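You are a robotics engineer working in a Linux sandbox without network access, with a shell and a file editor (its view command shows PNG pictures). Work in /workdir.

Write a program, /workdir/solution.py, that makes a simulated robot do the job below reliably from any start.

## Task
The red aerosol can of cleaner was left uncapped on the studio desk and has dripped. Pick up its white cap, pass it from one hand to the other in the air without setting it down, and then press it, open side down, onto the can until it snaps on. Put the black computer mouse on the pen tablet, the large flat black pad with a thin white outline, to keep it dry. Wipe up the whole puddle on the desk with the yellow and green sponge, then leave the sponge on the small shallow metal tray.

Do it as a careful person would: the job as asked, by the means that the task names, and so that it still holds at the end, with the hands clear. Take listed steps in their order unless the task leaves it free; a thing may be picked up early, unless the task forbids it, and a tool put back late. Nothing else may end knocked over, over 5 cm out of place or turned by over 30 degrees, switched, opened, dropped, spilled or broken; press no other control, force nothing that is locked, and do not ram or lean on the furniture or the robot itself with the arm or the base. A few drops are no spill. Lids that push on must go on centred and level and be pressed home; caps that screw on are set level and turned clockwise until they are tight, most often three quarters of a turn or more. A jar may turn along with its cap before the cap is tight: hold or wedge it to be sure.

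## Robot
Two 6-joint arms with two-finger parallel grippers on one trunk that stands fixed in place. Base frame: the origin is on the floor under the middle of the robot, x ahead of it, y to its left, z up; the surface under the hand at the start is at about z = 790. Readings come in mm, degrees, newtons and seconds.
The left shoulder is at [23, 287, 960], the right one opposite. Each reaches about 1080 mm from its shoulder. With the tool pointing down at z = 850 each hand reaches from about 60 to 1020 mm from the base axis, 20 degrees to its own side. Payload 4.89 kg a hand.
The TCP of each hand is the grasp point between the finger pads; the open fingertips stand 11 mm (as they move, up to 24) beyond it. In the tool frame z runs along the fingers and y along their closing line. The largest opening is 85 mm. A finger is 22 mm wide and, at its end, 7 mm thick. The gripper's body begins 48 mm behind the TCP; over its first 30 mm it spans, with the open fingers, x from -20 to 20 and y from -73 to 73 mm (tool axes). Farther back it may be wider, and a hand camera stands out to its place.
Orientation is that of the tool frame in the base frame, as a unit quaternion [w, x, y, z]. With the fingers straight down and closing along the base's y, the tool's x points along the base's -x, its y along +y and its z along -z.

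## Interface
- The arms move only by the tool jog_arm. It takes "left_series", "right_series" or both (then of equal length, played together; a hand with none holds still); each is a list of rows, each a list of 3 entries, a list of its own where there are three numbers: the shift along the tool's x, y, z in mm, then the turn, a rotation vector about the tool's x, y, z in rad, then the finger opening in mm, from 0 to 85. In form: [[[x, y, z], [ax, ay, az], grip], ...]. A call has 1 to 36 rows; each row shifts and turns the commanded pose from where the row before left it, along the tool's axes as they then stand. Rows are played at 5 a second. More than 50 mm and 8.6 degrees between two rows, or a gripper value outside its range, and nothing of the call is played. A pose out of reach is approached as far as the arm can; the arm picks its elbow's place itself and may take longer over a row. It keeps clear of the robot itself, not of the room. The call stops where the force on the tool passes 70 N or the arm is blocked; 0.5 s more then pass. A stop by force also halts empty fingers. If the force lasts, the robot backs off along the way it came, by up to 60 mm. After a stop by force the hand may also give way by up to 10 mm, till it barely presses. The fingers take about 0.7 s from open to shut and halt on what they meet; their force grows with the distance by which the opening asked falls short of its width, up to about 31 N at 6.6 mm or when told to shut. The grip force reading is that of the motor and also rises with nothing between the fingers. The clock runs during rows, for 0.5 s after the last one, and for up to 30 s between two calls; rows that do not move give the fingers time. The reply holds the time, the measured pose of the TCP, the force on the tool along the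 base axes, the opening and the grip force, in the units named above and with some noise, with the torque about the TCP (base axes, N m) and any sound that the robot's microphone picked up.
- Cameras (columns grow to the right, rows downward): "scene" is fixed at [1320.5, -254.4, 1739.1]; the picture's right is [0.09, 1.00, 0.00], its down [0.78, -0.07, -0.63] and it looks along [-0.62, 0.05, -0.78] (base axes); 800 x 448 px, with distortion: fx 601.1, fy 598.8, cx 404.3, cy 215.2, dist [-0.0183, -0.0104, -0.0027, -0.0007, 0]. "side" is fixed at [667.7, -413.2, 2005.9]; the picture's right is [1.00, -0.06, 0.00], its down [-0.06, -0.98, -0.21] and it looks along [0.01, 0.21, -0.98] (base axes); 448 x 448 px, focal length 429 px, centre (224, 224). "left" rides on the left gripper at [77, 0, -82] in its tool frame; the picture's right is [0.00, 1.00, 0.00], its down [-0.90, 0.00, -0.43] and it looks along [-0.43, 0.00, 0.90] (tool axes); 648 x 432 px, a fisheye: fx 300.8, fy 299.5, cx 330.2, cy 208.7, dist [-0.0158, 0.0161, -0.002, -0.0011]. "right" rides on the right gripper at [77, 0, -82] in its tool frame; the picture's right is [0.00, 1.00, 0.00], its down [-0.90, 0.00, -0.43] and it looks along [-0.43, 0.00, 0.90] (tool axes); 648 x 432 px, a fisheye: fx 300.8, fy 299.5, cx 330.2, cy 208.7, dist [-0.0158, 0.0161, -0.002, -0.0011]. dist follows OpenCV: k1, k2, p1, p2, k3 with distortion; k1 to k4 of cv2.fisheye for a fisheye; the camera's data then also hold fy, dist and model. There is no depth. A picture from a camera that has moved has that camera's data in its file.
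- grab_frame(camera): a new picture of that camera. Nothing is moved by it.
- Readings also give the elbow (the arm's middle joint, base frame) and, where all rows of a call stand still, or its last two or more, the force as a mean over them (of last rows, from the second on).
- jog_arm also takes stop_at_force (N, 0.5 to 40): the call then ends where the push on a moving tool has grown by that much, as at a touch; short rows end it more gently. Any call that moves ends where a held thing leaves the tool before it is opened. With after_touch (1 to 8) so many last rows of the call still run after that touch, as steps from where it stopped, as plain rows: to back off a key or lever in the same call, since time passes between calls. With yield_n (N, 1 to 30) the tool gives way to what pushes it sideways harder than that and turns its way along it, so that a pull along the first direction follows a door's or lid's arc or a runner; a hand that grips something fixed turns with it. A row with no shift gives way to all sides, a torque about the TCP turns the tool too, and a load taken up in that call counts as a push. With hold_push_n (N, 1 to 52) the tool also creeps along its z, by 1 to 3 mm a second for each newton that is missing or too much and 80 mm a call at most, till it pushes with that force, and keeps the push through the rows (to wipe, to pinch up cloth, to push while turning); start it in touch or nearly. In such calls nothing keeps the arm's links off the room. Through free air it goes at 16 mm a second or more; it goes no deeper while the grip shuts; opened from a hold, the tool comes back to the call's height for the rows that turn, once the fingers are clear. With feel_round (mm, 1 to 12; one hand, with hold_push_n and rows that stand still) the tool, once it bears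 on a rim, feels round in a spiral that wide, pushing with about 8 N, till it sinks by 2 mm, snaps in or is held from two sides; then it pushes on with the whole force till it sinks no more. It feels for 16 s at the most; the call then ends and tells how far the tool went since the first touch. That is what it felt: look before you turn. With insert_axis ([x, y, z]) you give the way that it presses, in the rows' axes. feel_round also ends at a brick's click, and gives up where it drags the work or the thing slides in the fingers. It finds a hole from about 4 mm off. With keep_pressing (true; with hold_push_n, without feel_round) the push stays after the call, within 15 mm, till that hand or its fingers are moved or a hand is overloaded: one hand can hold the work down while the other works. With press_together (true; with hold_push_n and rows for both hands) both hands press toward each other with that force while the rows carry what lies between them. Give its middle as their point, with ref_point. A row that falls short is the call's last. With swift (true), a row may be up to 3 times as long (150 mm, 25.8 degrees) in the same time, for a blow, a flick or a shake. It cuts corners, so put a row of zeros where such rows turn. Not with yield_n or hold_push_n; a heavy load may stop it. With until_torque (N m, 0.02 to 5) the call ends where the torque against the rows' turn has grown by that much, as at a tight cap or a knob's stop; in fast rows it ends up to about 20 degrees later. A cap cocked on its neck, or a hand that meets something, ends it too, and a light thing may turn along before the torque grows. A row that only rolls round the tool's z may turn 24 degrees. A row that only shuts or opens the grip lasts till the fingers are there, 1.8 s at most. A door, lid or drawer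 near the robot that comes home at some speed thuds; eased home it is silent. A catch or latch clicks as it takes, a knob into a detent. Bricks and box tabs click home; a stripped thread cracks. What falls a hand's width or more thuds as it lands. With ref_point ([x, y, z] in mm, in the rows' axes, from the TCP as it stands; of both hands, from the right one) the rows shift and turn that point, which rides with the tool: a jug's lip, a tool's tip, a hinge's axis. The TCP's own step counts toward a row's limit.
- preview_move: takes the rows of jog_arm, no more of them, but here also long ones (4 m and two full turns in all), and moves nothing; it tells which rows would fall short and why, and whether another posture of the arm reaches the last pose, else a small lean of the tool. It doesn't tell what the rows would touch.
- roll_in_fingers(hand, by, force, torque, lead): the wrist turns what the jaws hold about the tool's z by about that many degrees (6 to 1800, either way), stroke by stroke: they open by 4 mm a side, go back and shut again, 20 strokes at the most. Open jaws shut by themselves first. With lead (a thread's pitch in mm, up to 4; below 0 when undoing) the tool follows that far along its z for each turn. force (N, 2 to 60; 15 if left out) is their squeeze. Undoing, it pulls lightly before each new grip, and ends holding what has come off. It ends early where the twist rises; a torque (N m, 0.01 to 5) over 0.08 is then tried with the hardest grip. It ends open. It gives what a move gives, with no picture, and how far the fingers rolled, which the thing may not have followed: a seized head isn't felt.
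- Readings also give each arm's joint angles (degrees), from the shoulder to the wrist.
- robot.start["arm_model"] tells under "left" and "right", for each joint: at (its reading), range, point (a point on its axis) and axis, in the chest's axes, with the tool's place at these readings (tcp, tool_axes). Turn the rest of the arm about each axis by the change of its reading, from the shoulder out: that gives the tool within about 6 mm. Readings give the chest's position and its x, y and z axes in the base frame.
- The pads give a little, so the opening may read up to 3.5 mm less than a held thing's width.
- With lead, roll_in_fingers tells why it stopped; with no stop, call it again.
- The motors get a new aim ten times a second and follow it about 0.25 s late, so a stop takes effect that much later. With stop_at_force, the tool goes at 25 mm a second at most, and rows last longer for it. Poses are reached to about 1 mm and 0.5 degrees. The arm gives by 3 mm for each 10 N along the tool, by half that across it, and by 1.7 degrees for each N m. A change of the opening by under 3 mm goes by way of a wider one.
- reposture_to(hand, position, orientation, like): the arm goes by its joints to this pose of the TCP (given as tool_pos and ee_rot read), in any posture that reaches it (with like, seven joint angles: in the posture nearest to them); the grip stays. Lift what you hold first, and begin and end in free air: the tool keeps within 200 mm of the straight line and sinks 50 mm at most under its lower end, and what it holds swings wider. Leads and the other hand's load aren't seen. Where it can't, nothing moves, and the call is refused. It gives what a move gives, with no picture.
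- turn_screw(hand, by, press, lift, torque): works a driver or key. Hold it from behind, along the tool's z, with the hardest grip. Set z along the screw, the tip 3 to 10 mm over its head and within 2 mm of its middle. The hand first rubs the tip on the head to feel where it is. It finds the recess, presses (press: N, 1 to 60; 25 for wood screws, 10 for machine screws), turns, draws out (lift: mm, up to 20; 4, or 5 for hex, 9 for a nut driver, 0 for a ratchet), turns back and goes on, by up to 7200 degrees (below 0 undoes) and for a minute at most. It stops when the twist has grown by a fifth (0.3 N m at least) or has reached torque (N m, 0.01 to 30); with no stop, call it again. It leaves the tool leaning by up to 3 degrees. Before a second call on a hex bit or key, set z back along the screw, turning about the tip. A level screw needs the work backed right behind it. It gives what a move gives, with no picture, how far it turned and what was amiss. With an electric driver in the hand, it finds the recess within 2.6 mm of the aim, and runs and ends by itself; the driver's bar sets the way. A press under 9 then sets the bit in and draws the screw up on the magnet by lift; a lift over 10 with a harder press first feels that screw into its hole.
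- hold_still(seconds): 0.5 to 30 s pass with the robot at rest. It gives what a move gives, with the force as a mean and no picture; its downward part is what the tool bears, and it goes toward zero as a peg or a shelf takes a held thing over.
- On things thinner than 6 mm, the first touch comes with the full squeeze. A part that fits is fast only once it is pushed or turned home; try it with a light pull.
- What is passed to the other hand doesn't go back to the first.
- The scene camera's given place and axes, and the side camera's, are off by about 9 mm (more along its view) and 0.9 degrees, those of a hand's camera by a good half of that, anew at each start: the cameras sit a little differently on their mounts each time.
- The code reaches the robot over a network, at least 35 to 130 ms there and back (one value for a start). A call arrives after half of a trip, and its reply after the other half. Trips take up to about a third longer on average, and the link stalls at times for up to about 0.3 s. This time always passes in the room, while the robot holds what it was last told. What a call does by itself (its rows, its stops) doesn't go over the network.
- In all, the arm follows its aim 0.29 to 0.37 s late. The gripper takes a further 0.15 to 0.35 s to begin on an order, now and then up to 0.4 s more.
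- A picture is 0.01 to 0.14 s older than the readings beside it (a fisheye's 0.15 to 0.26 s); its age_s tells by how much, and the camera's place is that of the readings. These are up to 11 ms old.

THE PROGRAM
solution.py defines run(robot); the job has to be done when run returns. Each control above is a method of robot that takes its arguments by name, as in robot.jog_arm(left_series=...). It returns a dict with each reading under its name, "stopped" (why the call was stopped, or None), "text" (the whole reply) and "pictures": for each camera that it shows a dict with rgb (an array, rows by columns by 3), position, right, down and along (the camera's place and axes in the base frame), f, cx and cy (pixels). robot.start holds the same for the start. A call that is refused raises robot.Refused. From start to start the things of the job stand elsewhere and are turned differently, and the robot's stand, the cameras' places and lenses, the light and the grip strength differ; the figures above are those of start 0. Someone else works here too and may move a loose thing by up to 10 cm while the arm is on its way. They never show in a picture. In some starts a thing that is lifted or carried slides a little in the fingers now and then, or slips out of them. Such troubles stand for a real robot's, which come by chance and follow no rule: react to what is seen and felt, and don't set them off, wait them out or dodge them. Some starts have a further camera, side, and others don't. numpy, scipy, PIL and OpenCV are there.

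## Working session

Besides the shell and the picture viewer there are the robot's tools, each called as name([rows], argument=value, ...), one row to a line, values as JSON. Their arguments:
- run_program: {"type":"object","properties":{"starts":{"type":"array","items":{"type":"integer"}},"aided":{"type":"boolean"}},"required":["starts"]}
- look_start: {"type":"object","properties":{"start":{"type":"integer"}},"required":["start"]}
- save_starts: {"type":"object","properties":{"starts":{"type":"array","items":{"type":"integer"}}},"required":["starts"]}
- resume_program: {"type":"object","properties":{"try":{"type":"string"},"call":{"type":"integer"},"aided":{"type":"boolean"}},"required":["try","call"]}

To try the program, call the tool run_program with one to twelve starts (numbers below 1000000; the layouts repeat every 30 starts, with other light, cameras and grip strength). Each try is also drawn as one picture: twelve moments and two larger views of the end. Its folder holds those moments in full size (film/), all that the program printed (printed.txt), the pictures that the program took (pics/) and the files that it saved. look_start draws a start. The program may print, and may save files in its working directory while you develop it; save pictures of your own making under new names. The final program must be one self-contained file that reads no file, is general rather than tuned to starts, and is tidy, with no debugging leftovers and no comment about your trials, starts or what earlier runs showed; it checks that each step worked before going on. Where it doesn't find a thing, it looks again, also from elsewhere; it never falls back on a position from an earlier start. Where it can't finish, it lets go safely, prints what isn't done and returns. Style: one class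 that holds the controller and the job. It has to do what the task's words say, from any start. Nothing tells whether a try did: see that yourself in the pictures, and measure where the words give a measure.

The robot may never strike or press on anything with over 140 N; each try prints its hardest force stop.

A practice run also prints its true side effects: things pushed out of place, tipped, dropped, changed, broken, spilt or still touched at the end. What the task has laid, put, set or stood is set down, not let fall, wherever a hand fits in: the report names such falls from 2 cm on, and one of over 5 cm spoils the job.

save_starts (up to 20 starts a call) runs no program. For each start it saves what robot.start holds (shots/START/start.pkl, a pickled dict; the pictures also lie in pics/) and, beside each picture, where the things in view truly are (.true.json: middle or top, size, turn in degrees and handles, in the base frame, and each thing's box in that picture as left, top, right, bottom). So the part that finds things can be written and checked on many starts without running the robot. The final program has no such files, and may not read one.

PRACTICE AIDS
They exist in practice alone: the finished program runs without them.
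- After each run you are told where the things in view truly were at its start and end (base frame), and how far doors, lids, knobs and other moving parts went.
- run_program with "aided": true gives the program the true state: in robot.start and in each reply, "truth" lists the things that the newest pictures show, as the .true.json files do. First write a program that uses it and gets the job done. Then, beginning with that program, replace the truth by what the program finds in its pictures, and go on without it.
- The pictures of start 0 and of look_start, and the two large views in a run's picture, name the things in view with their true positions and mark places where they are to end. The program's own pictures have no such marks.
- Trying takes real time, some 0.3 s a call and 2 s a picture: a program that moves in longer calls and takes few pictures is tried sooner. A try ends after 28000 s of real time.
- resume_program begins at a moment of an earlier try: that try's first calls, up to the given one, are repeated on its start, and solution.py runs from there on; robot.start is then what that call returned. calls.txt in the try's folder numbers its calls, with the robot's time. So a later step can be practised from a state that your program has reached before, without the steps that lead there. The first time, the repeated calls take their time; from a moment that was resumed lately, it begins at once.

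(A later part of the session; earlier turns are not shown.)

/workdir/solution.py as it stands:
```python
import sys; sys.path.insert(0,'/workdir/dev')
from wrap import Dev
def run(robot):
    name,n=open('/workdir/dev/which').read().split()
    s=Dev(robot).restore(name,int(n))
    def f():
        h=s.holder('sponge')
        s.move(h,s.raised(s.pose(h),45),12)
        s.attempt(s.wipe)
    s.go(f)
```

View /workdir/dev/m1.png

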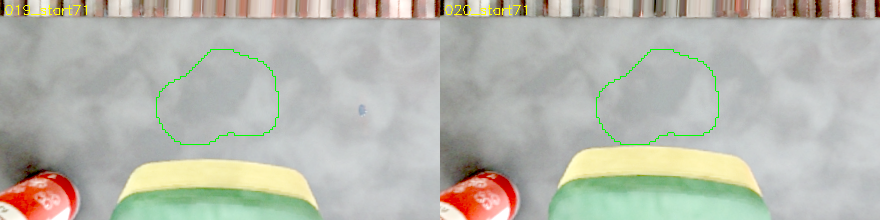

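```bash
cd /workdir; ls dev; wc -l dev/p_*.py; cat dev/build.sh; cat dev/p_head.py dev/p_cam.py
```

```text
__pycache__
build.sh
built.py
cal.py
cal2.py
cal3.py
cam.py
e1.py
ed.py
lab.py
lay.py
m1.png
m2.png
mont.py
off.py
off2.py
ovl.py
p_cam.py
p_find.py
p_head.py
p_job.py
p_move.py
p_plan.py
pp.sh
resume_tpl.py
setup.py
show.py
showlog.py
summ.py
sweep.py
t.py
t_can.py
t_drop.py
t_low.py
t_res.py
t_sag.py
t_sp.py
t_sv.py
which
wrap.py
  125 dev/p_cam.py
  264 dev/p_find.py
  143 dev/p_head.py
  505 dev/p_job.py
  103 dev/p_move.py
  312 dev/p_plan.py
 1452 total
cd /workdir; cat dev/p_{head,cam,find,plan,move,job}.py > dev/built.py
cat > solution.py <<'END'
import sys; sys.path.insert(0,'/workdir/dev')
from wrap import Dev
def run(robot): Dev(robot).go()
END
"""Caps the spray can, moves the mouse onto the pen tablet, wipes up the puddle and puts the sponge on its tray.

Lengths are in mm and angles in degrees, in the base frame. A pose of a hand is
(x, y, z, yaw, pitch, roll): at pitch 0 the fingers point down and close across the yaw
direction, and a positive pitch tips them toward it.
"""
import itertools

import cv2
import numpy as np
from scipy import fft, ndimage, optimize, spatial
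from scipy.spatial.transform import Rotation

SIDE = {'left': 1, 'right': -1}
DESK = 790.0
WORKSPACE = (380.0, 1000.0, -880.0, 520.0)
SIZE = {'cap': (57, 57, 52), 'can': (57, 57, 195), 'mouse': (118, 74, 42), 'sponge': (96, 66, 32),
        'tray': (94, 70, 14), 'tablet': (430, 205, 8)}
CAP_SEAT = 164.0
SURVEY = {'right': ((640, -250, 1100, 50, -20, 0), (680, -400, 1080, 0, -25, 0), (640, -560, 1100, -50, -20, 0)),
          'left': ((640, 300, 1100, 50, -20, 0), (680, 160, 1080, 0, -25, 0), (640, 50, 1100, -50, -20, 0))}
PARK = {'left': (450, 430, 1150, 0, 0, 0), 'right': (450, -480, 1150, 0, 0, 0)}
CAMERA = np.array([77.0, 0.0, -82.0])
OPEN = {'cap': 80, 'mouse': 85, 'sponge': 76}
SHUT = {'cap': 0, 'mouse': 0, 'sponge': 38}
HELD = {'cap': (50, 61), 'mouse': (66, 78), 'sponge': (36, 50)}
LOW = ('tablet', 'tray', 'sponge')
HOVER = 10.0
COMFORT = 30.0
LEAST_ROOM = 3.0


class DeskJob:
    """The controller, the vision and the steps of the job."""

    def __init__(self, robot):
        self.robot = robot
        self.state = robot.start
        self.mount = {hand: np.zeros(6) for hand in SIDE}
        self.grip = {hand: 85.0 for hand in SIDE}
        self.load = {hand: None for hand in SIDE}
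        self.place = {}
        self.wet = np.zeros((0, 2))
        self.puddle = None
        self.keys = None
        self.front = WORKSPACE[0]
        self.spare = []
        self.capped = False
        self.giver = None
        self.passed = False
        self.laid = set()
        self.heard = ''
        self.random = np.random.default_rng(0)

    # Geometry

    @staticmethod
    def axes(pose):
        """The tool's axes, as columns, for one pose or many."""
        pose = np.asarray(pose, float)
        angles = np.stack([pose[..., 3], pose[..., 5], 180 - pose[..., 4]], -1).reshape(-1, 3)
        return Rotation.from_euler('ZXY', angles, degrees=True).as_matrix().reshape(*pose.shape[:-1], 3, 3)

    @staticmethod
    def wrap(angle, period=360):
        return (angle + period / 2) % period - period / 2

    @staticmethod
    def bearing(hand, point):
        """The direction of a point from a hand's shoulder."""
        return np.degrees(np.arctan2(point[..., 1] - 420 * SIDE[hand], point[..., 0] - 60))

    def pose(self, hand):
        w, x, y, z = self.state[hand + '_ee_rot']
        yaw, roll, turn = Rotation.from_quat([x, y, z, w]).as_euler('ZXY', degrees=True)
        position = np.array(self.state[hand + '_tool_pos'], float)
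        ahead = self.bearing(hand, position)
        return np.r_[position, ahead + self.wrap(yaw - ahead), self.wrap(180 - turn), roll]

    def backed(self, pose, distance):
        """Poses drawn back along the fingers."""
        pose = np.array(pose, float)
        pose[..., :3] -= distance * self.axes(pose)[..., 2]
        return pose

    @staticmethod
    def raised(pose, height):
        return np.add(pose, (0, 0, height, 0, 0, 0))

    @staticmethod
    def placed(points, place):
        """Points of a thing at a place: (x, y, z of its foot, yaw, lean about x, lean about y)."""
        return Rotation.from_euler('zxy', place[3:], degrees=True).apply(points) + place[:3]

    @staticmethod
    def fingertip(opening):
        """How far the fingertips stand beyond the grasp point."""
        return np.interp(opening, (0, 30, 58, 74, 85), (24, 23.5, 19.5, 15, 11))

    def finger_parts(self, opening):
        """Pad, knuckle and linkage of both fingers, as points on their edges in the tool frame."""
        y, z = opening / 2, self.fingertip(opening)
        parts = []
        for width, corners in ((11, ((y, z), (y + 8, z), (y + 8, z - 38), (y, z - 38))),
                               (15, ((y, z - 38), (y + 11, z - 36), (y + 31, z - 47), (y + 31, z - 58), (y, z - 58))),
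                               (20, ((y - 4, z - 58), (y + 31, z - 58), (58 + opening / 6, -92), (10, -80)))):
            profile = [np.linspace(a, b, 2, endpoint=False) for a, b in zip(corners, np.roll(corners, -1, 0))]
            part = np.array([(x, *p) for x in (-width, width) for p in np.concatenate(profile)])
            parts += [part, part * (1, -1, 1)]
        return parts

    def solid(self, name):
        """Points on a thing's surface, from the middle of its foot."""
        turn = np.exp(1j * np.linspace(0, 2 * np.pi, 36, endpoint=False))
        if name == 'mouse':
            ring = 59 * turn.real + 37j * turn.imag
            profile = [(np.cos(a), 8 + 34 * np.sin(a)) for a in np.linspace(-0.2, 1.5, 10)]
        elif name == 'sponge':
            ring = np.clip(80 * turn.real, -43, 43) + 1j * np.clip(80 * turn.imag, -28, 28) + 5 * turn
            profile = ((1, 2), (1, 30))
        elif name == 'cap':
            ring, profile = turn, ((28.5, 0), (28.5, 48), (25.5, 52))
        else:
            top = ((28.5, 212), (25.5, 216)) if self.capped else ((25, 170), (17, 183), (7, 194))
            ring, profile = turn, ((28, 0), (28, 160), *top)
        return np.array([(scale * p.real, scale * p.imag, height) for scale, height in profile for p in ring])

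    def within(self, name, points):
        """Points (x, y) in a thing's own axes."""
        x, y, _, yaw = self.place[name][:4]
        local = (points[..., 0] - x + 1j * (points[..., 1] - y)) * np.exp(-1j * np.radians(yaw))
        return np.stack([local.real, local.imag], -1)

    def outside(self, name, points):
        """How far points (x, y) lie outside the rectangle round a thing."""
        return np.max(abs(self.within(name, points)) - np.divide(SIZE[name][:2], 2), -1)

    def support(self, point):
        """The height at which a thing with its middle at this point rests."""
        for name in ('tray', 'tablet'):
            if name in self.place and self.outside(name, np.asarray(point)) < 0:
                return DESK + SIZE[name][2]
        return DESK

    # Cameras

    def look(self, hand):
        return self.make_view(hand, self.robot.grab_frame(camera=hand)['pictures'][hand])

    def make_view(self, hand, picture):
        """A picture with its camera's data, the desk's colour and the hand's own place in it."""
        view = dict(picture, hand=hand, axes=np.array([picture[k] for k in ('right', 'down', 'along')], float))
        rgb = picture['rgb'].astype(np.float32)
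        pose, parts = self.pose(hand), self.finger_parts(self.state[hand + '_opening'])
        if self.holder('sponge') == hand:
            parts.append(self.load[hand]['points'])
        view.update(log=np.log(rgb + 12), grey=np.log(rgb.mean(2) + 12),
                    hidden=[pose[:3] + part @ self.axes(pose).T for part in parts])
        self.mask(view)
        log, grey = view['log'][view['clear'] > 0], view['grey'][view['clear'] > 0]
        low, high = np.percentile(grey, (15, 60))
        view['desk'] = np.median(log[(grey >= low) & (grey <= high)], 0)
        view['tint'] = view['log'] - view['desk']
        return view

    def mask(self, view):
        """Marks the pixels that the hand does not cover."""
        rows, columns = np.indices(view['grey'].shape)
        clear = (np.hypot(columns - view['cx'], rows - view['cy']) < 1.05 * view['f']).astype(np.uint8)
        for part in view['hidden']:
            cv2.fillConvexPoly(clear, cv2.convexHull(self.project(view, part).astype(np.int32)), 0)
        clear[-25:] = 0
        view['clear'] = cv2.erode(clear, np.ones((17, 17), np.uint8)).astype(np.float32)

    def eye(self, view, mount=None):
        """The camera's place and axes, corrected for how it really sits on its mount."""
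        mount = self.mount[view['hand']] if mount is None else mount
        turn = Rotation.from_rotvec(mount[3:], degrees=True).as_matrix()
        return view['position'] + mount[:3] @ view['axes'], turn @ view['axes']

    def project(self, view, points):
        position, axes = self.eye(view)
        local = (points - position) @ axes.T
        radius = np.hypot(local[..., 0], local[..., 1]) + 1e-9
        angle = np.minimum(np.arctan2(radius, local[..., 2]), 1.6)
        scale = angle * np.polyval([*view['dist'][::-1], 1], angle ** 2) / radius
        return local[..., :2] * scale[..., None] * (view['f'], view['fy']) + (view['cx'], view['cy'])

    @staticmethod
    def grid(area, z, step):
        x, y = np.meshgrid(np.arange(area[0], area[1], step), np.arange(area[2], area[3], step), indexing='ij')
        return np.stack([x, y, np.full_like(x, z, float)], -1)

    def top_view(self, view, layer, grid, steepest=50):
        """A layer of a view drawn onto a level grid, and a weight that falls as the view gets slanted."""
        pixels = self.project(view, grid).astype(np.float32)
        ray = grid - self.eye(view)[0]
        slant = np.degrees(np.arctan2(np.hypot(ray[..., 0], ray[..., 1]), -ray[..., 2]))
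        weight = cv2.remap(view['clear'], pixels, None, cv2.INTER_NEAREST) * np.clip((steepest - slant) / 15, 0, 1)
        return cv2.remap(view[layer], pixels, None, cv2.INTER_LINEAR, borderMode=cv2.BORDER_REPLICATE), weight

    def blend(self, views, layer, grid, steepest=50):
        """The weighted mean of a layer over the views, on a level grid, and where anything is seen."""
        total = weights = 0
        for view in views:
            top, weight = self.top_view(view, layer, grid, steepest)
            total, weights = total + (weight.T * top.T).T, weights + weight
        return (total.T / np.maximum(weights, 1e-3).T).T.astype(np.float32), weights > 0.1

    def track(self, views):
        """Desk features seen in two views: the views' numbers and the two rays in the cameras' axes."""
        step, window = 1.25, (19, 19)
        grid = self.grid(WORKSPACE, DESK, step)
        tops = []
        for view in views:
            top, weight = self.top_view(view, 'grey', grid)
            top = cv2.GaussianBlur(top, (0, 0), 1) - cv2.GaussianBlur(top, (0, 0), 5)
            top /= np.sqrt(cv2.GaussianBlur(top * top, (0, 0), 6) + 0.022 ** 2)
            tops.append((np.clip(128 + 45 * top, 0, 255).astype(np.uint8),
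                         cv2.erode((weight > 0.2).astype(np.uint8), np.ones(window, np.uint8))))
        pairs, rays = [], []
        for i, j in itertools.combinations(range(len(views)), 2):
            first = cv2.goodFeaturesToTrack(tops[i][0], 400, 0.05, 7, mask=tops[i][1] & tops[j][1], blockSize=11)
            if first is None:
                continue
            second = cv2.calcOpticalFlowPyrLK(tops[i][0], tops[j][0], first, None, winSize=window, maxLevel=2)[0]
            for a, b in zip(first[:, 0], second[:, 0]):
                patches = [cv2.getRectSubPix(tops[k][0], window, p.tolist()) for k, p in ((i, a), (j, b))]
                if cv2.matchTemplate(*patches, cv2.TM_CCOEFF_NORMED)[0, 0] > 0.8:
                    pairs.append((i, j))
                    rays.append([axes @ (grid[0, 0] + (p[1] * step, p[0] * step, 0) - position)
                                 for (position, axes), p in ((self.eye(views[i]), a), (self.eye(views[j]), b))])
        rays = np.array(rays).reshape(-1, 2, 3)
        return np.array(pairs, int).reshape(-1, 2), rays / np.linalg.norm(rays, axis=2, keepdims=True)

    def calibrate(self, views):
        """Finds how both cameras sit on their mounts: rays to one feature must meet, mostly on the desk."""
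        pairs, rays = self.track(views)
        if len(pairs) < 100:
            return

        def meet(x):
            mounts = dict(zip(SIDE, x.reshape(2, 6)))
            positions, axes = map(np.array, zip(*(self.eye(view, mounts[view['hand']]) for view in views)))
            a, b = np.einsum('nkij,nki->knj', axes[pairs], rays)
            base, normal = positions[pairs[:, 1]] - positions[pairs[:, 0]], np.cross(a, b)
            parallax = np.linalg.norm(normal, axis=1) + 1e-6
            reach = np.sum(np.cross(base, b) * normal, 1) / parallax ** 2
            return np.sum(base * normal, 1) / parallax, positions[pairs[:, 0], 2] + reach * a[:, 2] - DESK, parallax

        def residuals(x, scale, on_desk):
            gap, height, parallax = meet(x)
            errors = np.r_[gap[parallax_ok], (height * parallax)[on_desk]] / scale
            return np.r_[scale * np.sign(errors) * np.sqrt(np.log1p(errors ** 2)), x / np.tile([4, 4, 8, .5, .5, .5], 2)]

        x = np.concatenate([self.mount[hand] for hand in SIDE])
        parallax_ok = meet(x)[2] > 0.15
        on_desk = np.zeros(len(pairs), bool)
        for scale in (3, 1, 0.7, 0.7):
            x = optimize.least_squares(residuals, x, args=(scale, on_desk)).x
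            if scale <= 1:
                gap, height, _ = meet(x)
                good = parallax_ok & (abs(gap) < 1.5)
                level = max(np.arange(-5, 4, 0.5), key=lambda h: np.sum(good & (abs(height - h) < 2)))
                on_desk = good & (abs(height - level) < 3.5)
        self.mount = dict(zip(SIDE, x.reshape(2, 6)))
        for view in views:
            self.mask(view)
```

```bash
cd /workdir; cat dev/p_find.py
```

```text
    # Finding things

    @staticmethod
    def outline(name):
        """Points and normals, as complex numbers, of the edges by which a flat thing is known; and their height."""
        if name == 'mouse':
            turn = np.linspace(0, 2 * np.pi, 96, endpoint=False)
            normals = 37 * np.cos(turn) + 59j * np.sin(turn)
            return 59 * np.cos(turn) + 37j * np.sin(turn), normals / abs(normals), 10
        rectangles, height = {'tray': (((47, 35), (42, 30)), 14), 'tablet': (((190, 77), (186, 73)), 8)}[name]
        points, normals = [], []
        for a, b in rectangles:
            for normal, out, along in ((1, a, b), (1j, b, a), (-1, a, b), (-1j, b, a)):
                side = normal * (out + 1j * np.linspace(4 - along, along - 4, int(along / 1.5)))
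                points.append(side)
                normals.append(np.full(len(side), normal))
        return np.concatenate(points), np.concatenate(normals), height

    @staticmethod
    def edges(image, step):
        """Thin edges as complex numbers: the angle is twice their normal's, the size tells how clear they are."""
        dx, dy = np.gradient(cv2.GaussianBlur(image, (0, 0), 1.2 / step), step, axis=(0, 1))
        slope = dx + 1j * dy
        size = np.sqrt(np.mean(dx * dx + dy * dy, 2)) + 1e-6
        around = cv2.GaussianBlur(size, (0, 0), 3 / step)
        return np.mean(slope ** 2, 2) / size ** 2 * np.clip(2 * (size - around) / (around + 0.004), 0, 1)

    def edge_field(self, views, grid, step):
        """The edges that the views show on a level grid, and where anything is seen."""
        total, weights = 0, 0
        for view in views:
            top, weight = self.top_view(view, 'log', grid, 65)
            total, weights = total + weight * self.edges(top, step), weights + weight
        return total / np.maximum(weights, 0.3), np.minimum(weights / 0.3, 1)

    def match_outline(self, name, views, area, count=4):
        """The best places (score, x, y, yaw) for a thing's outline within an area."""
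        points, normals, height = self.outline(name)
        size, step = abs(points).max(), 1.5
        grid = self.grid(np.add(area, np.array([-1, 1, -1, 1]) * (size + 6)), DESK + height, step)
        field, seen = self.edge_field(views, grid, step)
        coarse = ndimage.gaussian_filter(field, 1.2)[::2, ::2].astype(np.complex64)
        shape = [fft.next_fast_len(n) for n in coarse.shape]
        spectrum = fft.fft2(coarse, shape)
        yaws = np.arange(0, np.pi, 7 / size)
        scores = []
        for turn in np.exp(1j * yaws):
            kernel = np.zeros(shape, np.complex64)
            cells = np.round(points * turn / (2 * step))
            np.add.at(kernel, (cells.real.astype(int), cells.imag.astype(int)), (normals * turn) ** 2)
            scores.append(fft.ifft2(spectrum * fft.fft2(kernel).conj()).real[:coarse.shape[0], :coarse.shape[1]])
        best, which = np.max(scores, 0), np.argmax(scores, 0)
        x, y = grid[::2, ::2, 0], grid[::2, ::2, 1]
        best[(x < area[0]) | (x > area[1]) | (y < area[2]) | (y > area[3])] = -np.inf

        def sample(layer, place):
            turn = np.exp(1j * place[2] / size)
            cells = (points * turn + complex(*(place[:2] - grid[0, 0, :2]))) / step
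            return ndimage.map_coordinates(layer, [cells.real, cells.imag], order=1), normals * turn

        def misfit(place):
            edges, turned = sample(field, place)
            return -np.mean((edges * turned.conj() ** 2).real)

        found = []
        for _ in range(count):
            cell = np.unravel_index(best.argmax(), best.shape)
            start = np.array([x[cell], y[cell], yaws[which[cell]] * size])
            best[np.hypot(x - start[0], y - start[1]) < 25] = -np.inf
            fit = optimize.minimize(misfit, start, method='Nelder-Mead', options=dict(
                initial_simplex=start + 2 * np.eye(4, 3), xatol=0.1, fatol=1e-3))
            score = -fit.fun / max(sample(seen, fit.x)[0].mean(), 0.7)
            found.append(np.array([score, *fit.x[:2], np.degrees(fit.x[2] / size)]))
        return sorted(found, key=lambda place: -place[0])

    def facing(self, view, points, step=0.75, margin=25):
        """The part of a view around some points, redrawn as a camera that faces them would show it."""
        position = self.eye(view)[0]
        middle = points.mean(0)
        along = (middle - position) / np.linalg.norm(middle - position)
        first = np.cross(view['axes'][0], along)
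        first /= np.linalg.norm(first)
        basis = np.array([first, np.cross(along, first), along])
        distance = np.linalg.norm(middle - position)

        def flat(p):
            local = (p - position) @ basis.T
            return local[:, :2] * distance / np.maximum(local[:, 2:], 1)

        low, high = flat(points).min(0) - margin, flat(points).max(0) + margin
        if along @ view['axes'][2] < 0.45 or (high - low).max() > 500:
            return None
        pixels = self.project(view, middle + self.grid((low[0], high[0], low[1], high[1]), 0, step) @ basis)
        pixels = pixels.astype(np.float32)
        image = cv2.remap(view['log'], pixels, None, cv2.INTER_CUBIC, borderMode=cv2.BORDER_REPLICATE)
        clear = cv2.remap(view['clear'], pixels, None, cv2.INTER_NEAREST)
        field = self.edges(image, step) * clear
        return dict(cells=lambda p: ((flat(p) - low) / step).astype(np.float32), clear=clear, image=image - view['desk'],
                    fields=[ndimage.gaussian_filter(field, blur / step) for blur in (2.5, 0.6)])

    def fit_solid(self, name, views, place, free):
        """Fits a thing's silhouette to the views; gives how well it fits, its place and the colours inside."""
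        points, place = self.solid(name), np.array(place, float)
        parts = [part for part in (self.facing(view, self.placed(points, place)) for view in views) if part]
        samples = np.linspace(0, 1, 90, endpoint=False)

        def score(values, level):
            place[free] = values
            body, total, seen = self.placed(points, place), 0, 0
            for part in parts:
                hull = cv2.convexHull(part['cells'](body))[:, 0] @ (1, 1j)
                sides = np.roll(hull, -1) - hull
                length = np.r_[0, np.cumsum(abs(sides))]
                side = np.searchsorted(length, samples * length[-1], 'right') - 1
                along = sides[side] / abs(sides[side])
                cells = hull[side] + along * (samples * length[-1] - length[side])
                edges = ndimage.map_coordinates(part['fields'][level], [cells.real, cells.imag], order=1)
                total -= np.mean((edges * along.conj() ** 2).real)
                seen += ndimage.map_coordinates(part['clear'], [cells.real, cells.imag], order=1).mean()
            return total / max(seen, 0.6)

        for level, spread in enumerate((5, 1.5)):
            start = place[free].copy()
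            fit = optimize.minimize(lambda values: -score(values, level), start, method='Nelder-Mead', options=dict(
                initial_simplex=start + spread * np.eye(len(free) + 1, len(free)), xatol=0.1, fatol=1e-3))
            quality = score(fit.x, level)
        colours = [np.zeros((0, 3))]
        for part in parts:
            inside = np.zeros(part['clear'].shape, np.uint8)
            hull = cv2.convexHull(part['cells'](self.placed(points, place)))
            cv2.fillConvexPoly(inside, hull[:, 0, ::-1].astype(np.int32), 1)
            colours.append(part['image'][inside * part['clear'] > 0])
        return quality, place, np.concatenate(colours)

    @staticmethod
    def colour(name, log):
        """Where colours, taken as logarithms relative to the desk's, are of this kind."""
        red, green, blue = np.moveaxis(log, -1, 0)
        return {'white': lambda: np.minimum(green, np.minimum(red, blue)) > 0.55,
                'red': lambda: (red - green > 0.5) & (red - blue > 0.45),
                'green': lambda: (green - red > 0.18) & (green - blue > 0.1) & (green > 0.2),
                'yellow': lambda: (green - blue > 0.35) & (red - green < 0.35) & (green > 0.2)}[name]()

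    def share(self, views, colours, grid):
        """The share of the views that show one of these colours at each point of a grid."""
        for view in views:
            view['paint'] = np.any([self.colour(c, view['tint']) for c in colours], 0).astype(np.float32)
        return self.blend(views, 'paint', grid, 72)[0]

    def colour_peaks(self, views, area, colours, heights, radius, count=5):
        """Places (x, y, yaw) where the views agree on a compact upright thing of these colours."""
        step = 3.0
        grids = [self.grid(np.add(area, (-75, 75, -75, 75)), DESK + height, step) for height in heights]
        agree = np.mean([self.share(views, colours, grid) for grid in grids], 0) ** 4
        offsets = step * (np.arange(-25, 26)[:, None] + 1j * np.arange(-25, 26))
        inner, ring = abs(offsets) < radius - 4, abs(abs(offsets) - radius - 18) < 9
        score = cv2.filter2D(agree, -1, inner / inner.sum() - 1.5 * ring / ring.sum())[25:-25, 25:-25]
        grid, peaks = grids[0][25:-25, 25:-25, :2], []
        while len(peaks) < count and score.max() > 0.1:
            i, j = np.unravel_index(score.argmax(), score.shape)
            mass = agree[i:i + 51, j:j + 51] * (abs(offsets) < radius + 15)
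            middle = np.average(offsets, weights=mass)
            yaw = np.angle(np.sum(mass * (offsets - middle) ** 2), deg=True) / 2
            peaks.append((*grid[i, j] + (middle.real, middle.imag), yaw))
            score[np.linalg.norm(grid - grid[i, j], axis=2) < 40] = 0
        return peaks

    def looks_like(self, name, colours):
        """Whether the colours inside a fitted silhouette suit the thing."""
        if len(colours) < 200:
            return False
        white, red, green, yellow = (self.colour(c, colours) for c in ('white', 'red', 'green', 'yellow'))
        return {'cap': white.mean() > 0.6 and red.mean() < 0.15,
                'can': (red.mean() > 0.04 and (red | white).mean() > 0.5) or white.mean() > 0.85,
                'sponge': (green | yellow).mean() > 0.6,
                'mouse': white.mean() < 0.6 and green.mean() < 0.2 and colours[:, 1].std() > 0.1}[name]

    def past_can(self, view):
        """The view without the pixels that the can covers."""
        if 'can' not in self.place:
            return view
        pixels = self.project(view, self.placed(self.solid('can'), self.place['can']))
        return dict(view, clear=cv2.fillConvexPoly(view['clear'].copy(), cv2.convexHull(pixels.astype(np.int32)), 0))

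    def find(self, name, views, area=WORKSPACE):
        """A thing's place within an area (x from, x to, y from, y to), or None."""
        if name != 'can':
            views = [self.past_can(view) for view in views]
        if name in ('tray', 'tablet'):
            fits = [(q, np.array([x, y, DESK, yaw, 0, 0])) for q, x, y, yaw in self.match_outline(name, views, area)]
        else:
            if name == 'mouse':
                starts = [found[1:] for found in self.match_outline(name, views, area)]
            elif name == 'sponge':
                starts = self.colour_peaks(views, area, ('green', 'yellow'), (30,), 45)
            elif name == 'cap':
                starts = self.colour_peaks(views, area, ('white',), (12, 26, 40), 28)
            else:
                starts = self.colour_peaks(views, area, ('white', 'red'), (10, 60, 110, 150), 28, 8)
            if name in self.place:
                starts.append(self.place[name][[0, 1, 3]])
            fits = []
            for x, y, yaw in starts:
                free = [0, 1] if name in ('cap', 'can') else [0, 1, 3]
                quality, place, colours = self.fit_solid(name, views, (x, y, self.support((x, y)), yaw, 0, 0), free)
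                if self.looks_like(name, colours):
                    fits.append((quality, place))
        quality, place = max(fits, key=lambda fit: fit[0], default=(0, None))
        self.fits = fits
        return place if quality > {'cap': 0.45, 'can': 0.25, 'mouse': 0.25, 'sponge': 0.2, 'tray': 0.4, 'tablet': 0.4}[name] else None

    def find_puddle(self, views):
        """The wet points (x, y): a dark patch that is bluer than the desk all round it."""
        step = 3.0
        grid = self.grid(WORKSPACE, DESK, step)
        tint, seen = self.blend(views, 'tint', grid, 45)
        tint = cv2.GaussianBlur(tint, (0, 0), 0.8)
        blue = np.clip(128 + 200 * (tint[..., 2] - tint[..., 0]), 0, 255).astype(np.uint8)
        excess = (blue.astype(float) - cv2.medianBlur(blue, 71)) / 200
        dark = seen & (abs(tint[..., 1]) < 0.45)
        labels, count = ndimage.label(ndimage.binary_opening(dark & (excess > 0.13), iterations=2))
        best, wet = 0, np.zeros((0, 2))
        for label in range(1, count + 1):
            patch = labels == label
            if not 1200 < patch.sum() * step ** 2 < 30000:
                continue
            ring = ndimage.binary_dilation(patch, iterations=7) & ~ndimage.binary_dilation(patch, iterations=3)
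            contrast = np.median(excess[patch]) - np.percentile(excess[ring], 75)
            merit = contrast * np.sqrt(patch.sum()) * (np.mean(dark[ring] & (abs(excess[ring]) < 0.1)) - 0.4)
            if contrast > 0.1 and merit > best:
                best, wet = merit, grid[patch][:, :2]
        return wet

    def find_residue(self, views):
        """What is left of the puddle, drops pushed aside included, and whether all of its place was seen."""
        step = 2.0
        low, high = self.puddle.min(0) - 130, self.puddle.max(0) + 130
        grid = self.grid((low[0], high[0], low[1], high[1]), DESK, step)
        tint, seen = self.blend([self.past_can(view) for view in views], 'tint', grid, 55)
        tint = cv2.GaussianBlur(tint, (0, 0), 0.7)
        distance = spatial.cKDTree(self.puddle).query(grid[..., :2])[0]
        dark = seen & (abs(tint[..., 1] - np.median(tint[seen & (distance < 30), 1])) < 0.4)
        blue = tint[..., 2] - tint[..., 0]
        patches = (distance < 30) & (blue - np.median(blue[dark & (distance > 8) & (distance < 30)]) > 0.12)
        bare = ndimage.binary_erosion(seen, iterations=4) & (distance < 105) & (grid[..., 0] > self.front - 25)
        for name in self.place:
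            bare &= self.outside(name, grid) > 18
        drops = bare & (blue - ndimage.median_filter(blue, 15) > 0.11)
        wet = ndimage.binary_opening(dark & (patches | drops), np.ones((2, 2)))
        return grid[wet][:, :2], seen[distance < 6].mean() > 0.98

    def find_keys(self, views):
        """The front corner (x, y) of the keyboard whose white keys stand behind the things."""
        grid = self.grid(WORKSPACE, DESK + 66, 2.0)
        white = ndimage.binary_opening(self.share(views, ('white',), grid) > 0.7, np.ones((8, 8)))
        white &= grid[..., 0] > self.place['can'][0]
        labels, count = ndimage.label(ndimage.binary_closing(white, np.ones((1, 9))))
        if count:
            keys = labels == 1 + np.argmax(np.bincount(labels.ravel())[1:])
            columns = keys.any(0)
            if columns.sum() > 75:
                return np.array([np.percentile(grid[keys.argmax(0), 0, 0][columns], 30), grid[0, columns, 1].min()])
        return None
```

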